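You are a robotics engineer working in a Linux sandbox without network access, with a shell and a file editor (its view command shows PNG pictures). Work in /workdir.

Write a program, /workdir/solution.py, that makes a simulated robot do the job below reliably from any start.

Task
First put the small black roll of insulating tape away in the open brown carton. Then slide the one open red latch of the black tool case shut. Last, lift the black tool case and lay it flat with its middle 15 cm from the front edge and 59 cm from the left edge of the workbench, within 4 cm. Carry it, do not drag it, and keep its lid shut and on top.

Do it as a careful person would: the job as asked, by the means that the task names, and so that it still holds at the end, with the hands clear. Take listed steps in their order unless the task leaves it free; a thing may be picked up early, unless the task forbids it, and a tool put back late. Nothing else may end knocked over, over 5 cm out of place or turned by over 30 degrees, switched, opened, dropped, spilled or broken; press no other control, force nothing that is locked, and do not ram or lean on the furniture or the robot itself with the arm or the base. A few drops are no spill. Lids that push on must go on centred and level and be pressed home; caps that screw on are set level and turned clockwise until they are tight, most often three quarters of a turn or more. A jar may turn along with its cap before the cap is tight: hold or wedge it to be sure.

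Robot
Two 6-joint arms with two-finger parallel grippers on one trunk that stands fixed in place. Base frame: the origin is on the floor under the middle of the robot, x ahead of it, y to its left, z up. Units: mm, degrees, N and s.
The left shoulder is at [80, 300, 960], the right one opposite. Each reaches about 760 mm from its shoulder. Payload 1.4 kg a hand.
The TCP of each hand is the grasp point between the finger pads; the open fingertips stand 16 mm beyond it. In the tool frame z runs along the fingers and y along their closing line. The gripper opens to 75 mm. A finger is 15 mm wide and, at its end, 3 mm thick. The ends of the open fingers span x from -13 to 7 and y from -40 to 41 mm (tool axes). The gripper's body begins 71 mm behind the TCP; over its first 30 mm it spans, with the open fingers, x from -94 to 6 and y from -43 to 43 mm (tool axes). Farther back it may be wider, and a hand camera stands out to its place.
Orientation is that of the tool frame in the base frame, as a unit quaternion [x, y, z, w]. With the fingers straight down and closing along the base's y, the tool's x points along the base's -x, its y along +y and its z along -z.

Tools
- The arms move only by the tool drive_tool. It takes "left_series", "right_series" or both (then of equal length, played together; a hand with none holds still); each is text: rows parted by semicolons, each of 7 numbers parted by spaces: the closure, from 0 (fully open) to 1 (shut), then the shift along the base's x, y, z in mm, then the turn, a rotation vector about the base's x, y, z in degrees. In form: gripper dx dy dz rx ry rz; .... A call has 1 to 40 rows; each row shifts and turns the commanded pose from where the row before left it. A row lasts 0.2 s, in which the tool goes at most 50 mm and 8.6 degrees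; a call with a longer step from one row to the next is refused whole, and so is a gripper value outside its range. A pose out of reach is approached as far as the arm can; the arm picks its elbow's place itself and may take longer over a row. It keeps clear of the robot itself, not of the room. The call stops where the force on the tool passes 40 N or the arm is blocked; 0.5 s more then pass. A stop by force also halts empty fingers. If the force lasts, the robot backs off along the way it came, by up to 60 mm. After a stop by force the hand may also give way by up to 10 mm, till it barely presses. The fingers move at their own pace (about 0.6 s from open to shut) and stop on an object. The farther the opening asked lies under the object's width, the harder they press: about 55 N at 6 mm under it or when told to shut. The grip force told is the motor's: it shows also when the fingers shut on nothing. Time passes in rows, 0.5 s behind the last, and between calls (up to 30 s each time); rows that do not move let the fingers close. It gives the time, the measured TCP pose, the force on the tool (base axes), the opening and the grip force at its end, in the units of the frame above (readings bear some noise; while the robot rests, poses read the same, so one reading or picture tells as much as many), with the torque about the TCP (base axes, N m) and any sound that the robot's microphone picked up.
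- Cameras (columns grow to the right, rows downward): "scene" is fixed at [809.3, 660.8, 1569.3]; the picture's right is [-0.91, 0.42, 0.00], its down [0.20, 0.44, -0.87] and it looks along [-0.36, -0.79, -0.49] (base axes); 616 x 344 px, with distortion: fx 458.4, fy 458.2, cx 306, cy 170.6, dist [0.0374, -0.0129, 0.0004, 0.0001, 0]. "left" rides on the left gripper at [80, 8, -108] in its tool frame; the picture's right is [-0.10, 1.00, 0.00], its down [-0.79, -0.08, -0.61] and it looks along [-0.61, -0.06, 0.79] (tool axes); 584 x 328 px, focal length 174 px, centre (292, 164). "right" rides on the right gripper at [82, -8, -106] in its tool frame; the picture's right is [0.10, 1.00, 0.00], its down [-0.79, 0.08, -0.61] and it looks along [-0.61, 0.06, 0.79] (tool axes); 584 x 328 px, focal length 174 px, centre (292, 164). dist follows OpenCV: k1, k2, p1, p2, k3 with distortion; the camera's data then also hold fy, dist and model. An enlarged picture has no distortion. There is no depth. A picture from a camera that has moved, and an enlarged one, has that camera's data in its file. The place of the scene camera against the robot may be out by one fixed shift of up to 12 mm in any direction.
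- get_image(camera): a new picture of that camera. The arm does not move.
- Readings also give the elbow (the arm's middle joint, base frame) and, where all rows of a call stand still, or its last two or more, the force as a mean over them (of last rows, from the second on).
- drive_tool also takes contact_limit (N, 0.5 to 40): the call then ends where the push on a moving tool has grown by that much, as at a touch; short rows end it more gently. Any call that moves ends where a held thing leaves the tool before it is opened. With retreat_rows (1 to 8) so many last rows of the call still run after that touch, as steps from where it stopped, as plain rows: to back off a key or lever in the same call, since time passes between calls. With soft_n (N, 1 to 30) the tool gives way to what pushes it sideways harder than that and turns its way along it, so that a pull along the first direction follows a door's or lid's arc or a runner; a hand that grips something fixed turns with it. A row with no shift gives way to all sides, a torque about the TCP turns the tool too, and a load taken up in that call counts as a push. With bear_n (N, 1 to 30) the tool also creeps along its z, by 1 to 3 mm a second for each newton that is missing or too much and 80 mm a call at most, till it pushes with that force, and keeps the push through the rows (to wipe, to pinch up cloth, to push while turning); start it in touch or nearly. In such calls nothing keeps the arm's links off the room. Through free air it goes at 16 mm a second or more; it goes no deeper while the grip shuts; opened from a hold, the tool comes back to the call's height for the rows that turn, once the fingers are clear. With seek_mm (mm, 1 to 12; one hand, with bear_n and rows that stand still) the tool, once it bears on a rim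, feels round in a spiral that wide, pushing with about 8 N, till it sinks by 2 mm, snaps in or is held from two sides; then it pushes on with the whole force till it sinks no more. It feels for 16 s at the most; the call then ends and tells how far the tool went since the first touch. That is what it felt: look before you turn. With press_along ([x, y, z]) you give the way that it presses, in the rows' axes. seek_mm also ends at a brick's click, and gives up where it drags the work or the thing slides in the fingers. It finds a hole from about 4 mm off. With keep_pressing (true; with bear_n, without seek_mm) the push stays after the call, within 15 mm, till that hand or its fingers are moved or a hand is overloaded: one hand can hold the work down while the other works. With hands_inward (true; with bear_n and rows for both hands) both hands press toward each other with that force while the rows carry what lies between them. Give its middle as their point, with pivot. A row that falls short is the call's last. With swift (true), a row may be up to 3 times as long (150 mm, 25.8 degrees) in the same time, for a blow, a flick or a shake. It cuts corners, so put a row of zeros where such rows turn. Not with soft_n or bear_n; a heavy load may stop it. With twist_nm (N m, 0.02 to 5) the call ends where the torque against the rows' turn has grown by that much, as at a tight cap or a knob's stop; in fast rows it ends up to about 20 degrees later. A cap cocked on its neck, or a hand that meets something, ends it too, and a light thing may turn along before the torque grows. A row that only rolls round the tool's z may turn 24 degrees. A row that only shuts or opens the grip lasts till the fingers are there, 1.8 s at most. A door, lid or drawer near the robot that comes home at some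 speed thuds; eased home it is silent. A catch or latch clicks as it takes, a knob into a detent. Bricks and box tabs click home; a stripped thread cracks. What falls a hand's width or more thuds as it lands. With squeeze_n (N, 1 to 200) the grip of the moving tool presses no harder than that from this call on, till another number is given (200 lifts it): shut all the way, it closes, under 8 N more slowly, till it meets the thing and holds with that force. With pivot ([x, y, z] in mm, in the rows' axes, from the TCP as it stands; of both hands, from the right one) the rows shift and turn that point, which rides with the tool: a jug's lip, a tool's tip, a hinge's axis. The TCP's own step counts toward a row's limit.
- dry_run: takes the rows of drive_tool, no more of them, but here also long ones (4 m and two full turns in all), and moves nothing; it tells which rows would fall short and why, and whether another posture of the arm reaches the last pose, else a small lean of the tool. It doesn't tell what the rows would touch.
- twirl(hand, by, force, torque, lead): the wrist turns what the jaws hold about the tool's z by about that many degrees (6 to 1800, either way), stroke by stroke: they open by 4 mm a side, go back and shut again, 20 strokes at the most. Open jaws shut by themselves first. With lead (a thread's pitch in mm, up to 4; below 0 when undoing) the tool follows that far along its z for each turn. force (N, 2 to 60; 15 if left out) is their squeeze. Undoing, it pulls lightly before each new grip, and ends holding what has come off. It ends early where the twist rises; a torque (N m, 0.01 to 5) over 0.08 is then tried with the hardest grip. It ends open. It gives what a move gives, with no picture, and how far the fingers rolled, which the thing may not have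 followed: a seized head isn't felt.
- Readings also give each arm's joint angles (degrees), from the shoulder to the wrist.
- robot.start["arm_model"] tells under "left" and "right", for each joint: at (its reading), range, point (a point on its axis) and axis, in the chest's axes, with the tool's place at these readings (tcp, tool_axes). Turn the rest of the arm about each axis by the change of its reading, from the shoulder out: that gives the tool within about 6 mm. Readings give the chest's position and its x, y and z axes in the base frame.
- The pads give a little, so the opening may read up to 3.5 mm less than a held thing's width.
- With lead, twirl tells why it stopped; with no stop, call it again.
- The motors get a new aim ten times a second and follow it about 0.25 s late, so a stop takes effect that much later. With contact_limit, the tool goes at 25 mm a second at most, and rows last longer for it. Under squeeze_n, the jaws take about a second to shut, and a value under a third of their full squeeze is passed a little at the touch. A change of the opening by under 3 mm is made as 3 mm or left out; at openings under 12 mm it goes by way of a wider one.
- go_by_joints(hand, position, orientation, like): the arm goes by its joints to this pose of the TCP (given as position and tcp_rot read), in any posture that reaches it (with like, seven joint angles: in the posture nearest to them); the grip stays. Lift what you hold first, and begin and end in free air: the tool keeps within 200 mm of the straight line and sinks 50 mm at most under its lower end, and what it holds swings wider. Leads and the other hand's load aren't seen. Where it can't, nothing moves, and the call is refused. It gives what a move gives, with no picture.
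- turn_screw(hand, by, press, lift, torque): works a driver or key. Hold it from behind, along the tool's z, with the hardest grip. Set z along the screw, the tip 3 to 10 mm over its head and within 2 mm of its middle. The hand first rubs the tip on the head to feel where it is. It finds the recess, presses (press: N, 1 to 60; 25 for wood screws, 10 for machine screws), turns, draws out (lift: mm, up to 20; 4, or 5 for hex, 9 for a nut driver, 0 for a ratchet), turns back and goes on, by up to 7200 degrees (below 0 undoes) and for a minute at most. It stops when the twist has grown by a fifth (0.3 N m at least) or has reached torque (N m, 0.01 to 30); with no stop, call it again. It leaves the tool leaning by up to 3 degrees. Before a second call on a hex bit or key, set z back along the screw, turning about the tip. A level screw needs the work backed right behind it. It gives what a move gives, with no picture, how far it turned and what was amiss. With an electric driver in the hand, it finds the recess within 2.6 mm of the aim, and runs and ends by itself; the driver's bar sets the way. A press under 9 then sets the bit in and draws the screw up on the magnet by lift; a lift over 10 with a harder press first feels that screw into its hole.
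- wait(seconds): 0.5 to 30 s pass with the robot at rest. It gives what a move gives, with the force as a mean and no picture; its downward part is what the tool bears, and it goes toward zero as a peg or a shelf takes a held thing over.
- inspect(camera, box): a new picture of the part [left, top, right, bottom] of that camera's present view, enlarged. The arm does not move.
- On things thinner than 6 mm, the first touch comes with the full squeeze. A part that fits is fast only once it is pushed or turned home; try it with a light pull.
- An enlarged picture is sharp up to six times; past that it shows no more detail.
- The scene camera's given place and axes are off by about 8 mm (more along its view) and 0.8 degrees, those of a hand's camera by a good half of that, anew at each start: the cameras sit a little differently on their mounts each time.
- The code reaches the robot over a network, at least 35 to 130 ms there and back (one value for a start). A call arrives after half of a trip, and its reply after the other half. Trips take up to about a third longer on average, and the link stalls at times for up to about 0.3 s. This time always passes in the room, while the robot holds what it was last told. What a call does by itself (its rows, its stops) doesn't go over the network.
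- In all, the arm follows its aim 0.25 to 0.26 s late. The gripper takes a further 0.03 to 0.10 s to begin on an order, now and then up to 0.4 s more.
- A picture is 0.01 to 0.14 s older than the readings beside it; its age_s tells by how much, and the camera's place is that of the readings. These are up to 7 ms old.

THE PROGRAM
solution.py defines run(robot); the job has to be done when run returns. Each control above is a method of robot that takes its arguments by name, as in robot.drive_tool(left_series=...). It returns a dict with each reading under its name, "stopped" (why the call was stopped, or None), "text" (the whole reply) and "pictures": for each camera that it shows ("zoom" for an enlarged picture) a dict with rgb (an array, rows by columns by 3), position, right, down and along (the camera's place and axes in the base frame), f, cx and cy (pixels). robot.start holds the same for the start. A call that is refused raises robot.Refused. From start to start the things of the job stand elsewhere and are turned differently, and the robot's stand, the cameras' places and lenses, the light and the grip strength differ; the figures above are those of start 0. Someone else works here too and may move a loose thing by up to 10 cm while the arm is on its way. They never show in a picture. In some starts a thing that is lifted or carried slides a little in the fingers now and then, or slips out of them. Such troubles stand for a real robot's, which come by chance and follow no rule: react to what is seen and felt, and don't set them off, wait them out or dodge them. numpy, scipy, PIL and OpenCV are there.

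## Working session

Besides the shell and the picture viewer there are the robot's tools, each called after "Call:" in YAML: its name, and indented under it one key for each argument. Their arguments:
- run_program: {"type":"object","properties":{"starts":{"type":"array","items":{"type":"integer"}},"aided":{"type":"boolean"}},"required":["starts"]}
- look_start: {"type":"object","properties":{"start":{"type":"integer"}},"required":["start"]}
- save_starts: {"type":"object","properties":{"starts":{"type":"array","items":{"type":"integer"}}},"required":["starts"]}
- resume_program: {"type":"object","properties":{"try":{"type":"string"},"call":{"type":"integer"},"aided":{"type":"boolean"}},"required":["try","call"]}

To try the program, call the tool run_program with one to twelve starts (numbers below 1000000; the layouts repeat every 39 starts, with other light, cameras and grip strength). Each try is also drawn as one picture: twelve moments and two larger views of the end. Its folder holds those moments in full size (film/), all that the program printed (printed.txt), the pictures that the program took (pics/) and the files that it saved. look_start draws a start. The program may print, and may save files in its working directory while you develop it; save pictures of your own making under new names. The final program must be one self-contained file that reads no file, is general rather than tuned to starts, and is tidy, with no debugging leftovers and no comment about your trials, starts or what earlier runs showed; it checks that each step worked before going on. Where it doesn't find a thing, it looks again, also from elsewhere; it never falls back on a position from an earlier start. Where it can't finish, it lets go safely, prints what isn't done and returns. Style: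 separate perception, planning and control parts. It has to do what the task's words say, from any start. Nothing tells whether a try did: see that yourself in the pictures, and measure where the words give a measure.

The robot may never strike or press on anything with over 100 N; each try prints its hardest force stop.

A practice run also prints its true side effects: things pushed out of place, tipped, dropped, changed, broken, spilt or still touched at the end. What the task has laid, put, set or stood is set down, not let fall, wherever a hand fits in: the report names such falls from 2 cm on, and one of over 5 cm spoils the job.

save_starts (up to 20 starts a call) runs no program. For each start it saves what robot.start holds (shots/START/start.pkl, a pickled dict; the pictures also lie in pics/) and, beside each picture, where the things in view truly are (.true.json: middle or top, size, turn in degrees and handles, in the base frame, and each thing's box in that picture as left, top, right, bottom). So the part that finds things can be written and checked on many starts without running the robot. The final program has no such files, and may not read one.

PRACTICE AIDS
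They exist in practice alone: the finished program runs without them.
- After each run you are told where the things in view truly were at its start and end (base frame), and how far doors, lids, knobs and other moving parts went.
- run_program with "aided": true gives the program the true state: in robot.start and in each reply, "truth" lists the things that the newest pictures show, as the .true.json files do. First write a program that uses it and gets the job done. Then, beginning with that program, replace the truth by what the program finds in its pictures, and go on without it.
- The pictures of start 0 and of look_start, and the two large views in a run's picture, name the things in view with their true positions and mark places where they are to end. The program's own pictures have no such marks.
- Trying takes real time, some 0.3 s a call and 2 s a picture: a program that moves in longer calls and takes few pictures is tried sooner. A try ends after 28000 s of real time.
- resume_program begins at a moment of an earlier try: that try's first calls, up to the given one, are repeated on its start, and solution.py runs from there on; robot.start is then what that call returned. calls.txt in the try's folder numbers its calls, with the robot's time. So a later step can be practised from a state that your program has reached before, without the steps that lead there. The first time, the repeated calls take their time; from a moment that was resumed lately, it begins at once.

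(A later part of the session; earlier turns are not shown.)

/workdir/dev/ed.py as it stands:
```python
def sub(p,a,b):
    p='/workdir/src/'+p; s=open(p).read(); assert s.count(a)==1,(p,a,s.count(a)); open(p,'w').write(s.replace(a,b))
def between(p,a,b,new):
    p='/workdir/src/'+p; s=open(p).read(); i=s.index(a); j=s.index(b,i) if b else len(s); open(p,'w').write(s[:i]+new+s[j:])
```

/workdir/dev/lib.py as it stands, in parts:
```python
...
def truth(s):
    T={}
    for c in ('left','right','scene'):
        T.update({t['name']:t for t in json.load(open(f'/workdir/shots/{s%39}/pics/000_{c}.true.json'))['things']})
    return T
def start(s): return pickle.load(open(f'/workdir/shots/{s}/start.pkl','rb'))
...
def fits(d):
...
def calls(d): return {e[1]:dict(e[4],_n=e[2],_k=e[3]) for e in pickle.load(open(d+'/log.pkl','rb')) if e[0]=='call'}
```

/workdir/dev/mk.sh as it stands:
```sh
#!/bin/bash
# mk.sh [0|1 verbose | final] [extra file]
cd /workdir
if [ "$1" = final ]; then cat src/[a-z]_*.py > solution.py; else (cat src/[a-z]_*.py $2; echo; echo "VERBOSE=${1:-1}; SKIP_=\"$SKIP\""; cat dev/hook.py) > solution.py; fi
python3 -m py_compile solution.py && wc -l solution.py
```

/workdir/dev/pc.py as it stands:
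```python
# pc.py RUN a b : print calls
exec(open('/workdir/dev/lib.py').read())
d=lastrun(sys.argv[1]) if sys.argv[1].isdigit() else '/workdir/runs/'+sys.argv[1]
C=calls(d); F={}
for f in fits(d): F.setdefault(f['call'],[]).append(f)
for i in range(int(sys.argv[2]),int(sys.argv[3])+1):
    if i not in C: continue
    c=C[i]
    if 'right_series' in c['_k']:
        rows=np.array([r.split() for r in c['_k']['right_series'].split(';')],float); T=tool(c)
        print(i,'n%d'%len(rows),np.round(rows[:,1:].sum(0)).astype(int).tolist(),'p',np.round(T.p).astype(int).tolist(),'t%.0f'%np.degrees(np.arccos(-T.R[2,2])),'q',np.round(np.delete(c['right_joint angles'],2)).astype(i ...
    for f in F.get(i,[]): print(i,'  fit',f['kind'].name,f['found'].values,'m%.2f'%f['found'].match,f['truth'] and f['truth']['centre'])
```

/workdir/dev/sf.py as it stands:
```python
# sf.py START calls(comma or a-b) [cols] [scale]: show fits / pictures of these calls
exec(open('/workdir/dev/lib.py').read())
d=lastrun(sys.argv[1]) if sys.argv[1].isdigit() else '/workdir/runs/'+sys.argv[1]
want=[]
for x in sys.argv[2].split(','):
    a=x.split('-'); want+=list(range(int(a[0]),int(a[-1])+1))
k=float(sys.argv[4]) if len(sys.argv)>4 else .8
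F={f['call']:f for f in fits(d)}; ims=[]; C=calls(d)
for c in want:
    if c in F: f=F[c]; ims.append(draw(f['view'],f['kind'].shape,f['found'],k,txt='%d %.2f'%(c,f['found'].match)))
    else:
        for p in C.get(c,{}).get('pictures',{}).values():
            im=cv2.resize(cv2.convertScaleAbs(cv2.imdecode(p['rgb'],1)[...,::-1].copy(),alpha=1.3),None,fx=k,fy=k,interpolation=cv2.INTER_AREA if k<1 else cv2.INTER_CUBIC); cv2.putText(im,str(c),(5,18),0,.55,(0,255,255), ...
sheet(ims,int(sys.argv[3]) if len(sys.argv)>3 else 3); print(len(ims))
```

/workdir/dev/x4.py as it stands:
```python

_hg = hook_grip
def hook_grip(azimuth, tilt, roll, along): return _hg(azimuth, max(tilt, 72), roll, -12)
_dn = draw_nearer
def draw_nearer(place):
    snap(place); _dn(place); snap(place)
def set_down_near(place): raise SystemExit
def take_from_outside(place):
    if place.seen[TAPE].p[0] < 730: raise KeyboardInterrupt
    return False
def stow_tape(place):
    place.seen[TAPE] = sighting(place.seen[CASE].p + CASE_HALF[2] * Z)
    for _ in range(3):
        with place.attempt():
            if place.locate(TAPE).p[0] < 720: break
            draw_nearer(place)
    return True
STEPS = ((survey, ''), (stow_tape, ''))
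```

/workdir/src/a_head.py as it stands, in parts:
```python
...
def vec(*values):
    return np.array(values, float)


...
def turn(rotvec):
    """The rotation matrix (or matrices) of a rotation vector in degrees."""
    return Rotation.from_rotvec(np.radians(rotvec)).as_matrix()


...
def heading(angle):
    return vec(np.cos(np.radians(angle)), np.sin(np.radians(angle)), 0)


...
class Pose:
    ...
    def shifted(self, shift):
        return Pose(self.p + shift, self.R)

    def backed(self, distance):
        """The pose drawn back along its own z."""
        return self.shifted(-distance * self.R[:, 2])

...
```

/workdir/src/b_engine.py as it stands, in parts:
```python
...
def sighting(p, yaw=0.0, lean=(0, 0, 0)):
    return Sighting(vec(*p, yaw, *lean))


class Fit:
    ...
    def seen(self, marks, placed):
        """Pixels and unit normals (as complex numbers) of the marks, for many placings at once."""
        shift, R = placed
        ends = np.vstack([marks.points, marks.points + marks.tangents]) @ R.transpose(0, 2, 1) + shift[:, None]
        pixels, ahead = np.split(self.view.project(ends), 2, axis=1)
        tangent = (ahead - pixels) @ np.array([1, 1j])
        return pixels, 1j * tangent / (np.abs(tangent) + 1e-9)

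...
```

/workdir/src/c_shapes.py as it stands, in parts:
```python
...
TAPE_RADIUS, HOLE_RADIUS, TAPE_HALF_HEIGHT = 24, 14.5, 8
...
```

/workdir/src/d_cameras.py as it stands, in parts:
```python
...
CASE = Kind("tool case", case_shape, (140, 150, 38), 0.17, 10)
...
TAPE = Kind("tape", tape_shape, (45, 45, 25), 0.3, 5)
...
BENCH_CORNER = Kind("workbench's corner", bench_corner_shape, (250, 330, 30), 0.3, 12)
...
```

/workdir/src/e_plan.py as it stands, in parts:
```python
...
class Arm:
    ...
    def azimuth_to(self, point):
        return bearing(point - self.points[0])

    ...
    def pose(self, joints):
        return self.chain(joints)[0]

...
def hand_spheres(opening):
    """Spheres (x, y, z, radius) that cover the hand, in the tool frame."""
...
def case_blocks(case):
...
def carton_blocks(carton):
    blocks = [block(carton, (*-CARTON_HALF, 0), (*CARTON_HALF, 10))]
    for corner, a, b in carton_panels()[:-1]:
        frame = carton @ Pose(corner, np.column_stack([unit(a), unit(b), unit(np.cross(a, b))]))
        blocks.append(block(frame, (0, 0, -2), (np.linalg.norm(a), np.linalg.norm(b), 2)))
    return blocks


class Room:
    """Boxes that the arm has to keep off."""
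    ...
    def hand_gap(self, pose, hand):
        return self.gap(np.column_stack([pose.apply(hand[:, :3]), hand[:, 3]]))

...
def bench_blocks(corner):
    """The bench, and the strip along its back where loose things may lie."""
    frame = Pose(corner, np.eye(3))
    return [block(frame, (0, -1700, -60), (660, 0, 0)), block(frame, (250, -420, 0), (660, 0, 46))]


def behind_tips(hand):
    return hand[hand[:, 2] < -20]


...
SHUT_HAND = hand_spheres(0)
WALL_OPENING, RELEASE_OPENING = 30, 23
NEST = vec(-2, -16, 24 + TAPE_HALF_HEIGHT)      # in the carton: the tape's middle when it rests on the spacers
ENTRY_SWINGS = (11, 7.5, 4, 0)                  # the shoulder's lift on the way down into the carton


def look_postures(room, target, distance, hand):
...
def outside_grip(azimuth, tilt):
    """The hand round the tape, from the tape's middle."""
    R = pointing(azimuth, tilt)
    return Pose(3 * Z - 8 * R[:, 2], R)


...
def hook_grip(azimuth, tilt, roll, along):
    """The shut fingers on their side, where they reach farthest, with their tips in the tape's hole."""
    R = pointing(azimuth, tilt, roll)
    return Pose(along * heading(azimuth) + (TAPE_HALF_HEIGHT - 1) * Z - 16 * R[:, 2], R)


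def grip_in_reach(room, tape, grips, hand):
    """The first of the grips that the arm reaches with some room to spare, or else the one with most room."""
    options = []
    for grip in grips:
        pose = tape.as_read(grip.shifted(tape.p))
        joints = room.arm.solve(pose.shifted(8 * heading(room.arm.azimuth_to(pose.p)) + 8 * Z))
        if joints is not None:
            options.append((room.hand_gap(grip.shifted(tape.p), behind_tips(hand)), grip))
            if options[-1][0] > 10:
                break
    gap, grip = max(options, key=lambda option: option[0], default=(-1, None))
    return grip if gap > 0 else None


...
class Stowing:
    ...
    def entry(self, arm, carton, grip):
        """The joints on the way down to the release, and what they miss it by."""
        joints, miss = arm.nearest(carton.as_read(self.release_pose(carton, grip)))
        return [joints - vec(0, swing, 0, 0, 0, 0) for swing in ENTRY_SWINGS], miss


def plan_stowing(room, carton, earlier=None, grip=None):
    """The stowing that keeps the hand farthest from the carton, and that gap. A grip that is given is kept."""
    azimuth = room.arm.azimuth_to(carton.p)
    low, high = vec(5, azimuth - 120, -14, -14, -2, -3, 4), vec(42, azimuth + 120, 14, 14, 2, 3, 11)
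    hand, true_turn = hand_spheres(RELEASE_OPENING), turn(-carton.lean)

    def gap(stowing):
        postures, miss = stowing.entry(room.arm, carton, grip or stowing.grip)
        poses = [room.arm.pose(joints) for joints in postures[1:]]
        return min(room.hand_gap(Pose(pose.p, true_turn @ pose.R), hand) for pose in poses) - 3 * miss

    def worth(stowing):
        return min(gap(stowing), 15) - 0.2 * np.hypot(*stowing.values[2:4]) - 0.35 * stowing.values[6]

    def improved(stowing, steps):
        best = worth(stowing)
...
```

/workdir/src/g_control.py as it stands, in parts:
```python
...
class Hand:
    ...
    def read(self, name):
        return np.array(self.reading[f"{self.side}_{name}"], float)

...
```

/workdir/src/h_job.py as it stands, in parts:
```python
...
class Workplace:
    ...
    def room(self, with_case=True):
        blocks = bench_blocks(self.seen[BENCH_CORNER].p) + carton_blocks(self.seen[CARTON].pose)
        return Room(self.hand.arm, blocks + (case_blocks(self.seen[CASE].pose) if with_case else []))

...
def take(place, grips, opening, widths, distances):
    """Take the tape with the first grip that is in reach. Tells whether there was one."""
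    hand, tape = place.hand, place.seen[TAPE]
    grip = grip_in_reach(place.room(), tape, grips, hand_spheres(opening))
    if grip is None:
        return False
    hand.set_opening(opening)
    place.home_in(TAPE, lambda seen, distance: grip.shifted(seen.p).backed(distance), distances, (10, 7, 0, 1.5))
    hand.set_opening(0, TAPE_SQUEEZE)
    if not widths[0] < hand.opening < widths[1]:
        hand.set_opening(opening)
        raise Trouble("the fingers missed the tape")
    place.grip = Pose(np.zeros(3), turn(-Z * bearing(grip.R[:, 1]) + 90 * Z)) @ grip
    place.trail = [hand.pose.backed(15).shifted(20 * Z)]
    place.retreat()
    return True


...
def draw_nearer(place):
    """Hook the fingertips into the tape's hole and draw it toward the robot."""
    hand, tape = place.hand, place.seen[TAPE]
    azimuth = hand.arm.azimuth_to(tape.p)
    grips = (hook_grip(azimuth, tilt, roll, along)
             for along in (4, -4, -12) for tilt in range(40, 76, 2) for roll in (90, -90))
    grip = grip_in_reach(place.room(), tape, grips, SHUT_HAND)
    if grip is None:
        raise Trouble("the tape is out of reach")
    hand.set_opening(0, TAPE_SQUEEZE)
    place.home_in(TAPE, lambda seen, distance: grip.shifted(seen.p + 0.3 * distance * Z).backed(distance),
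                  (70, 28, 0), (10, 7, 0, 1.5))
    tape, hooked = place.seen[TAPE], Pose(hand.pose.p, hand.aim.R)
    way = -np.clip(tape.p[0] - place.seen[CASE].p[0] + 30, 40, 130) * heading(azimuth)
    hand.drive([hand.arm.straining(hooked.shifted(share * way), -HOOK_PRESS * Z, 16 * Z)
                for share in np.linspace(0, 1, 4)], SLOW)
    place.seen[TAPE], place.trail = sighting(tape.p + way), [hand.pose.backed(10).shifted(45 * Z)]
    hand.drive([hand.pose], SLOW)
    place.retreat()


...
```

Call:
resume_program:
  try: "038_start28"
  call: 25
  aided: true

```text
start 28: the program ran to its end; ended at 168 s after 68 calls; force stops 0; side effects: none; picture: runs/041_start28/film.png
truly, at the start (base frame, mm): insulating tape roll middle [720.0, -370.0, 984.0], turned -90.0 degrees; small carton middle [476.0, -100.0, 934.0], turned 40.0 degrees; left case latch middle [611.0, -208.0, 938.0], slid to 26.0 (shut 0.0, open 26.0); tool case middle [713.0, -335.0, 919.0], turned -90.0 degrees; workbench top top [730.0, -610.0, 900.0], turned -90.0 degrees; back carton flap middle [434.0, -51.0, 1001.0], turned to -0.0 degrees (shut -100.0, open 104.0); side carton flap middle [512.0, -70.0, 986.0], turned to 0.0 degrees (shut -130.0, open 80.0); right case latch middle [598.0, -439.0, 938.0], slid to 0.0 (shut 0.0, open 26.0); cable scrap middle [672.0, 521.0, 904.0], turned -50.0 degrees; cable scrap middle [733.0, 540.0, 904.0], turned -90.0 degrees; tool case lid middle [715.0, -335.0, 962.0], turned to -0.0 degrees (shut 0.0, open 175.0)
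truly, at the end (base frame, mm): insulating tape roll middle [796.0, -338.0, 984.0], turned -97.0 degrees; small carton middle [476.0, -100.0, 934.0], turned 40.0 degrees; left case latch middle [611.0, -208.0, 938.0], slid to 26.0 (shut 0.0, open 26.0); tool case middle [713.0, -335.0, 919.0], turned -90.0 degrees; workbench top top [730.0, -610.0, 900.0], turned -90.0 degrees; tool case lid middle [715.0, -335.0, 962.0], turned to -0.0 degrees (shut 0.0, open 175.0); flux pen middle [691.0, -551.0, 910.0], turned 138.0 degrees; cordless drill middle [850.0, -547.0, 1040.0], turned -123.0 degrees; left battery release tab middle [855.0, -511.0, 927.0], slid to -0.0 (shut 0.0, open 3.0); drill battery middle [838.0, -547.0, 922.0], turned -123.0 degrees; drill trigger middle [858.0, -560.0, 1055.0], slid to -0.0 (shut 0.0, open 8.0); flux pen cap middle [686.0, -583.0, 910.0], turned 99.0 degrees; terminal block middle [950.0, -229.0, 907.0], turned -72.0 degrees; wired control panel middle [746.0, -33.0, 922.0], turned -90.0 degrees; ball bearing middle [730.0, -636.0, 905.0], turned -90.0 degrees; lamp lower arm middle [880.0, -67.0, 1137.0], turned to -0.0 degrees (shut -3.0, open 45.0)
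truly, parts that move: left case latch slides from 0 (shut) to 26 (open) mm: 26 at the start, 26 to 26 on the way, 26 at the end; back carton flap turns from -100 (shut) to 104 (open) degrees: -0 at the start, -0 to -0 on the way, -0 at the end; side carton flap turns from -130 (shut) to 80 (open) degrees: 0 at the start, 0 to 0 on the way, 0 at the end; right case latch slides from 0 (shut) to 26 (open) mm: 0 at the start, 0 to 0 on the way, 0 at the end; tool case lid turns from 0 (shut) to 175 (open) degrees: -0 at the start, -0 to -0 on the way, -0 at the end; lamp lower arm turns from -3 (shut) to 45 (open) degrees: -0 at the start, -0 to -0 on the way, -0 at the end; drill trigger slides from 0 (shut) to 8 (open) mm: -0 at the start, -0 to -0 on the way, -0 at the end; left battery release tab slides from 0 (shut) to 3 (open) mm: -0 at the start, -0 to -0 on the way, -0 at the end
 #21 snap [615, -336, 1088] w 75.0 F [7, -1, 5] [792.0, -342.0, 984.0] 0 
Setback: something holds the hand up.
 #38 snap [684, -335, 1074] w 0.0 F [0, -1, 2] [794.0, -340.0, 984.0] 0 
Setback: something holds the hand up.
 #55 snap [686, -333, 1075] w 0.0 F [0, -1, 3] [796.0, -339.0, 984.0] 0 
Setback: something holds the hand up.
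Done.
```

```bash
cd /workdir; python3 dev/pc.py 28 22 38 | cut -c1-150; python3 dev/sf.py 28 26-30 3 .75
```

```text
22 n4 [0, 0, 0, 0, 0, 0] p [616, -336, 1084] t50 q [-4, 33, 50, 47, 90, 0] F [0, 0, 0] w 0.0  
23 n21 [92, 1, -55, 77, -26, -42] p [708, -331, 1039] t73 q [-8, 36, 82, -11, 86, 88] F [3, 0, 2] w 0.0  
24 n1 [-1, -4, -10, 1, 1, 0] p [708, -334, 1029] t72 q [-8, 37, 82, -11, 85, 88] F [2, 1, 3] w 0.0  
25   fit tape [ 802.7 -343.6  976.1   -0.    -1.8    0.1   -0.2] m0.45 [792.0, -342.0, 984.0]
26 n5 [41, -7, -24, -1, 0, 0] p [746, -343, 1000] t72 q [-8, 48, 70, -9, 86, 87] F [-12, 3, -1] w 0.0  
27 n1 [3, 2, 6, 0, 0, 0] p [750, -342, 1007] t72 q [-8, 49, 67, -8, 86, 87] F [-9, 0, -1] w 0.0  
28   fit tape [ 801.9 -341.5  977.8   -0.    -2.2    0.1   -0. ] m0.45 [792.0, -342.0, 984.0]
29 n4 [25, 2, -17, -1, 0, 0] p [774, -343, 995] t73 q [-8, 56, 57, -5, 86, 86] F [-10, 1, 0] w 0.0  
30 n1 [0, 3, -5, 0, 1, 0] p [776, -341, 995] t73 q [-8, 56, 56, -5, 87, 86] F [-3, 0, 2] w 0.0  
31 n1 [-1, 1, -5, 0, 1, 0] p [776, -341, 994] t73 q [-8, 56, 56, -5, 87, 87] F [-2, 0, 3] w 0.0  
32 n3 [-1, -3, 27, 0, -3, 0] p [776, -341, 996] t73 q [-8, 56, 56, -6, 87, 87] F [7, -1, 0] w 0.0  
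33 n6 [-68, 7, 33, 2, 1, 0] p [707, -333, 1025] t71 q [-8, 37, 82, -10, 85, 88] F [8, 0, 0] w 0.0  
34 n20 [-22, -2, 44, -83, 18, 28] p [682, -336, 1082] t63 q [-4, 39, 49, 29, 89, 1] F [0, -1, 0] w 0.0  
35 n1 [3, 1, -13, -1, 1, 0] p [684, -335, 1074] t62 q [-3, 40, 49, 29, 90, 0] F [0, -1, 2] w 0.0  
36   fit tape [ 808.3 -338.8  975.     0.    -0.9    0.1    0. ] m0.56 [794.0, -340.0, 984.0]
1
```

```bash
cd /workdir; cat > /tmp/e.py <<'E'
exec(open('/workdir/dev/ed.py').read())
sub('e_plan.py','with their tips in the tape\'s hole."""','with their tips just over the tape\'s hole."""')
sub('e_plan.py','(TAPE_HALF_HEIGHT - 1) * Z','(TAPE_HALF_HEIGHT + 7) * Z')
sub('h_job.py','hooked = place.seen[TAPE], Pose(hand.pose.p, hand.aim.R)','hooked = place.seen[TAPE], Pose(hand.pose.p - 8 * Z, hand.aim.R)')
sub('h_job.py','''grip.shifted(seen.p + 0.3 * distance * Z).backed(distance),
                  (70, 28, 0), (10, 7, 0, 1.5))''','''grip.shifted(seen.p + 0.2 * distance * Z).backed(distance),
                  (70, 28, 0), (10, 7, 0, 1.5))''')
E
python3 /tmp/e.py; SKIP="shut_latch move_case" dev/mk.sh 0 dev/x4.py
```

```text
1697 solution.py
```

Call:
resume_program:
  try: "038_start28"
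  call: 25
  aided: true

```text
start 28: the program ran to its end; ended at 133 s after 40 calls; force stops 0; side effects: none; picture: runs/042_start28/film.png
truly, at the start (base frame, mm): insulating tape roll middle [720.0, -370.0, 984.0], turned -90.0 degrees; small carton middle [476.0, -100.0, 934.0], turned 40.0 degrees; left case latch middle [611.0, -208.0, 938.0], slid to 26.0 (shut 0.0, open 26.0); tool case middle [713.0, -335.0, 919.0], turned -90.0 degrees; workbench top top [730.0, -610.0, 900.0], turned -90.0 degrees; back carton flap middle [434.0, -51.0, 1001.0], turned to -0.0 degrees (shut -100.0, open 104.0); side carton flap middle [512.0, -70.0, 986.0], turned to 0.0 degrees (shut -130.0, open 80.0); right case latch middle [598.0, -439.0, 938.0], slid to 0.0 (shut 0.0, open 26.0); cable scrap middle [672.0, 521.0, 904.0], turned -50.0 degrees; cable scrap middle [733.0, 540.0, 904.0], turned -90.0 degrees; tool case lid middle [715.0, -335.0, 962.0], turned to -0.0 degrees (shut 0.0, open 175.0)
truly, at the end (base frame, mm): insulating tape roll middle [677.0, -330.0, 984.0], turned -97.0 degrees; small carton middle [476.0, -100.0, 934.0], turned 40.0 degrees; left case latch middle [611.0, -208.0, 938.0], slid to 26.0 (shut 0.0, open 26.0); tool case middle [713.0, -335.0, 919.0], turned -90.0 degrees; workbench top top [730.0, -610.0, 900.0], turned -90.0 degrees; tool case lid middle [715.0, -335.0, 962.0], turned to -0.0 degrees (shut 0.0, open 175.0); side carton flap middle [512.0, -70.0, 986.0], turned to 0.0 degrees (shut -130.0, open 80.0); flux pen middle [691.0, -551.0, 910.0], turned 138.0 degrees; cordless drill middle [850.0, -547.0, 1040.0], turned -123.0 degrees; flux pen cap middle [686.0, -583.0, 910.0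], turned 99.0 degrees; back carton flap middle [434.0, -51.0, 1001.0], turned to -0.0 degrees (shut -100.0, open 104.0); drill trigger middle [858.0, -560.0, 1055.0], slid to -0.0 (shut 0.0, open 8.0); lamp upper arm middle [880.0, -341.0, 1316.0], turned to -0.0 degrees (shut -30.0, open 50.0); cable scrap middle [672.0, 521.0, 904.0], turned -50.0 degrees; left battery release tab middle [855.0, -511.0, 927.0], slid to -0.0 (shut 0.0, open 3.0); drill battery middle [838.0, -547.0, 922.0], turned -123.0 degrees
truly, parts that move: left case latch slides from 0 (shut) to 26 (open) mm: 26 at the start, 26 to 26 on the way, 26 at the end; back carton flap turns from -100 (shut) to 104 (open) degrees: -0 at the start, -0 to -0 on the way, -0 at the end; side carton flap turns from -130 (shut) to 80 (open) degrees: 0 at the start, 0 to 0 on the way, 0 at the end; right case latch slides from 0 (shut) to 26 (open) mm: 0 at the start, 0 to 0 on the way, 0 at the end; tool case lid turns from 0 (shut) to 175 (open) degrees: -0 at the start, -0 to -0 on the way, -0 at the end; lamp lower arm turns from -3 (shut) to 45 (open) degrees: -0 at the start, -0 to -0 on the way, -0 at the end; drill trigger slides from 0 (shut) to 8 (open) mm: -0 at the start, -0 to -0 on the way, -0 at the end; left battery release tab slides from 0 (shut) to 3 (open) mm: -0 at the start, -0 to -0 on the way, -0 at the end
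 #21 snap [621, -335, 1076] w 75.0 F [4, -1, 3] [792.0, -342.0, 984.0] 0 
 #36 snap [649, -329, 1034] w 0.0 F [0, 0, -3] [677.0, -330.0, 984.0] 0 
Done.
```

```bash
cd /workdir; cat > dev/t41.py <<'E'
exec(open('/workdir/dev/lib.py').read())
arm=Arm(start(0),'right'); res=[]; t0=time.time()
for s in range(int(sys.argv[1]),39,2):
    T=truth(s); c=T['small carton']; k=T['tool case']['centre']
    def room_for(carton): return Room(arm,bench_blocks(vec(k[0]-313,k[1]+585,900))+carton_blocks(carton.pose)+case_blocks(sighting((k[0],k[1],938)).pose))
    carton=sighting((*c['centre'][:2],900),c['yaw']); st,g=plan_stowing(room_for(carton),carton); gs=[]
    for d,l in (((16,6,0),(0,0,0)),((10,0,5),(0,3,0)),((5,0,0),(0,-3,0)),((8,5,0),(3,0,0)),((8,5,0),(-3,0,0))):
        c2=sighting(carton.p+vec(*d),carton.yaw,l); gs.append(plan_stowing(room_for(c2),c2,st,st.grip)[1])
    res.append(min(gs)); print('%d:t%.0f g%.0f/%.0f'%(s,st.values[0],g,min(gs)),end='  ')
print('\nworst',np.sort(res)[:6],'time',time.time()-t0)
E
(python3 dev/t41.py 0 > /tmp/o0 & python3 dev/t41.py 1 > /tmp/o1; wait; cat /tmp/o0 /tmp/o1)
```

```text
0:t16 g16/14  2:t30 g17/17  4:t31 g18/18  6:t25 g13/-1  8:t31 g10/3  10:t28 g15/16  12:t26 g18/17  14:t26 g15/15  16:t32 g16/15  18:t36 g15/14  20:t28 g16/15  22:t30 g18/16  24:t27 g16/15  26:t29 g15/15  28:t30 g19/19  30:t32 g16/15  32:t26 g16/16  34:t13 g17/15  36:t19 g13/13  38:t27 g16/9  
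worst [-0.9  3.5  8.6 12.6 13.9 14. ] time 62.72475242614746
1:t21 g13/13  3:t22 g15/15  5:t29 g16/15  7:t29 g16/17  9:t29 g15/17  11:t34 g11/5  13:t23 g15/15  15:t31 g17/17  17:t26 g16/16  19:t39 g15/15  21:t12 g16/15  23:t27 g19/15  25:t13 g16/9  27:t36 g15/15  29:t9 g17/15  31:t12 g13/6  33:t26 g17/16  35:t13 g16/17  37:t12 g16/15  
worst [ 4.9  6.4  8.6 13.2 14.9 14.9] time 54.32564449310303
```

```bash
cd /workdir; cat > /tmp/e.py <<'E'
exec(open('/workdir/dev/ed.py').read())
sub('e_plan.py','''    hand, true_turn = hand_spheres(RELEASE_OPENING), turn(-carton.lean)
''','''    hand, true_turn = hand_spheres(RELEASE_OPENING), turn(-carton.lean)
    spare = (0 if grip else SPARE_REACH) * heading(azimuth)
    farther = sighting(carton.p + spare, carton.yaw, carton.lean)
''')
sub('e_plan.py','stowing.entry(room.arm, carton, grip or','stowing.entry(room.arm, farther, grip or')
sub('e_plan.py','Pose(pose.p, true_turn @ pose.R)','Pose(pose.p - spare, true_turn @ pose.R)')
sub('e_plan.py','''on the way down into the carton
''','''on the way down into the carton
SPARE_REACH = 15                                # kept in hand for what a closer look may change
''')
sub('e_plan.py','''def grip_in_reach(room, tape, grips, hand):''','''def grip_in_reach(room, tape, grips, hand, least_gap):''')
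sub('e_plan.py','return grip if gap > 0 else None','return grip if gap > least_gap else None')
sub('h_job.py','grips, hand_spheres(opening))','grips, hand_spheres(opening), 5)')
sub('h_job.py','grips, SHUT_HAND)','grips, SHUT_HAND, 0)')
E
python3 /tmp/e.py; sed -i 's/range(int(sys.argv\[1\]),39,2)/eval(sys.argv[1])/' dev/t41.py; (python3 dev/t41.py "(6,8,38,0,1,12)" > /tmp/o0 & python3 dev/t41.py "(11,25,31,36,37,7)" > /tmp/o1; wait; cat /tmp/o0 /tmp/o1)
cat > dev/t42.py <<'E'
exec(open('/workdir/dev/lib.py').read())
arm=Arm(start(0),'right')
for cx in (613,663,713):
 for cy in (-335,-435):
  for err in (0,14):
    case=sighting((cx+err,cy,938)); room=Room(arm,case_blocks(case.pose)); tape=sighting((cx+7+err,cy-35,984)); az=arm.azimuth_to(tape.p)
    g=grip_in_reach(room,tape,(outside_grip(az+sw,t) for t in range(24,70,2) for sw in (0,15,-15)),hand_spheres(75),-9)
    print((cx,cy,err),g and 't%.0f g%.0f'%(np.degrees(np.arccos(-g.R[2,2])),room.hand_gap(g.shifted(tape.p),behind_tips(hand_spheres(75)))),end='; ')
E
python3 dev/t42.py
```

```text
6:t32 g9/6  8:t30 g10/11  38:t34 g10/10  0:t12 g16/15  1:t21 g13/13  12:t26 g18/17  
worst [ 6.2 10.1 10.7 13.2 15.2 17.2] time 28.33064556121826
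11:t30 g9/8  25:t34 g15/15  31:t24 g10/7  36:t32 g15/15  37:t11 g16/15  7:t29 g16/17  
worst [ 6.6  7.9 14.6 14.7 15.  16.8] time 26.741185188293457
(613, -335, 0) t36 g30; (613, -335, 14) t40 g28; (613, -435, 0) t40 g28; (613, -435, 14) t44 g27; (663, -335, 0) t46 g26; (663, -335, 14) t50 g24; (663, -435, 0) t50 g24; (663, -435, 14) t54 g18; (713, -335, 0) t56 g13; (713, -335, 14) t60 g2; (713, -435, 0) t62 g-3; (713, -435, 14) t64 g-8; 
```

```bash
cd /workdir; cat > dev/ev.py <<'E'
# ev.py RUNNUMBER : summary of the aided runs
exec(open('/workdir/dev/lib.py').read())
for d in sorted(glob.glob('/workdir/runs/%03d_*'%int(sys.argv[1]))):
    C=calls(d); s=int(d.split('start')[1]); k0=np.array(truth(s)['tool case']['centre']); T={}; path=[]; h=None
    for i,c in C.items():
        if 'right_position' in c: h=c
        new={t['name']:t for t in c.get('truth',[])}; T.update(new)
        if c['_n']=='get_image' and 'tool case' in new and 'tool case lid' in new and h and 17<h['right_gripper_width']<27 and h['right_position'][2]<1000:
            path.append('%d:%d/%d'%(new['tool case']['centre'][0],new['tool case lid']['pivot'][2]-938,new['tool case']['handles'][0][2]-938))
    F=fits(d); cor=[f for f in F if f['kind'] is BENCH_CORNER][-1]['found'].p-(k0+vec(-313,585,-19)); cs=[f for f in F if f['kind'] is CASE][-1]['found'].p
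    k=np.array(T['tool case']['centre']); i=lambda v:np.round(v[:2]).astype(int).tolist()
    print(s,'err',i(k-k0-vec(-163,-5,0)),'corner',i(cor),'see',i(cs-k),' '.join(path))
E
python3 dev/ev.py 38; python3 dev/ev.py 37; SKIP="" dev/mk.sh 0
```

```text
11 err [-11, -2] corner [-8, 5] see [8, -5] 711:11/-4 707:36/16 671:29/28 641:38/34 603:36/31 571:40/34 539:39/33
28 err [163, 5] corner [-6, 4] see [7, 3] 
31 err [1, -21] corner [4, 1] see [8, 5] 672:3/-1 673:30/19 645:30/25 608:40/35 572:41/34 539:43/35 506:45/35
36 err [163, 5] corner [-13, 6] see [6, 5] 
6 err [10, -14] corner [9, 3] see [8, 1] 713:4/-1 710:20/12 677:18/24 635:32/37 596:32/35 558:34/35
8 err [163, 5] corner [0, 1] see [6, -1] 
11 err [-16, 5] corner [-7, 5] see [8, -7] 711:3/-1 722:0/0 679:-1/8 638:-1/10 609:-1/10 571:-2/15 535:-1/14
19 err [-11, -5] corner [-1, 0] see [8, -8] 661:6/-2 663:30/20 631:34/26 592:41/31 560:45/33 525:45/32 492:48/34
21 err [-1, -8] corner [9, -4] see [5, -10] 709:9/-3 704:30/15 671:30/28 631:25/25 592:35/31 552:40/34
34 err [-12, -5] corner [-4, 5] see [9, -2] 661:5/-1 662:30/20 632:30/24 593:41/33 558:40/31 524:43/31 490:44/32
1682 solution.py
```

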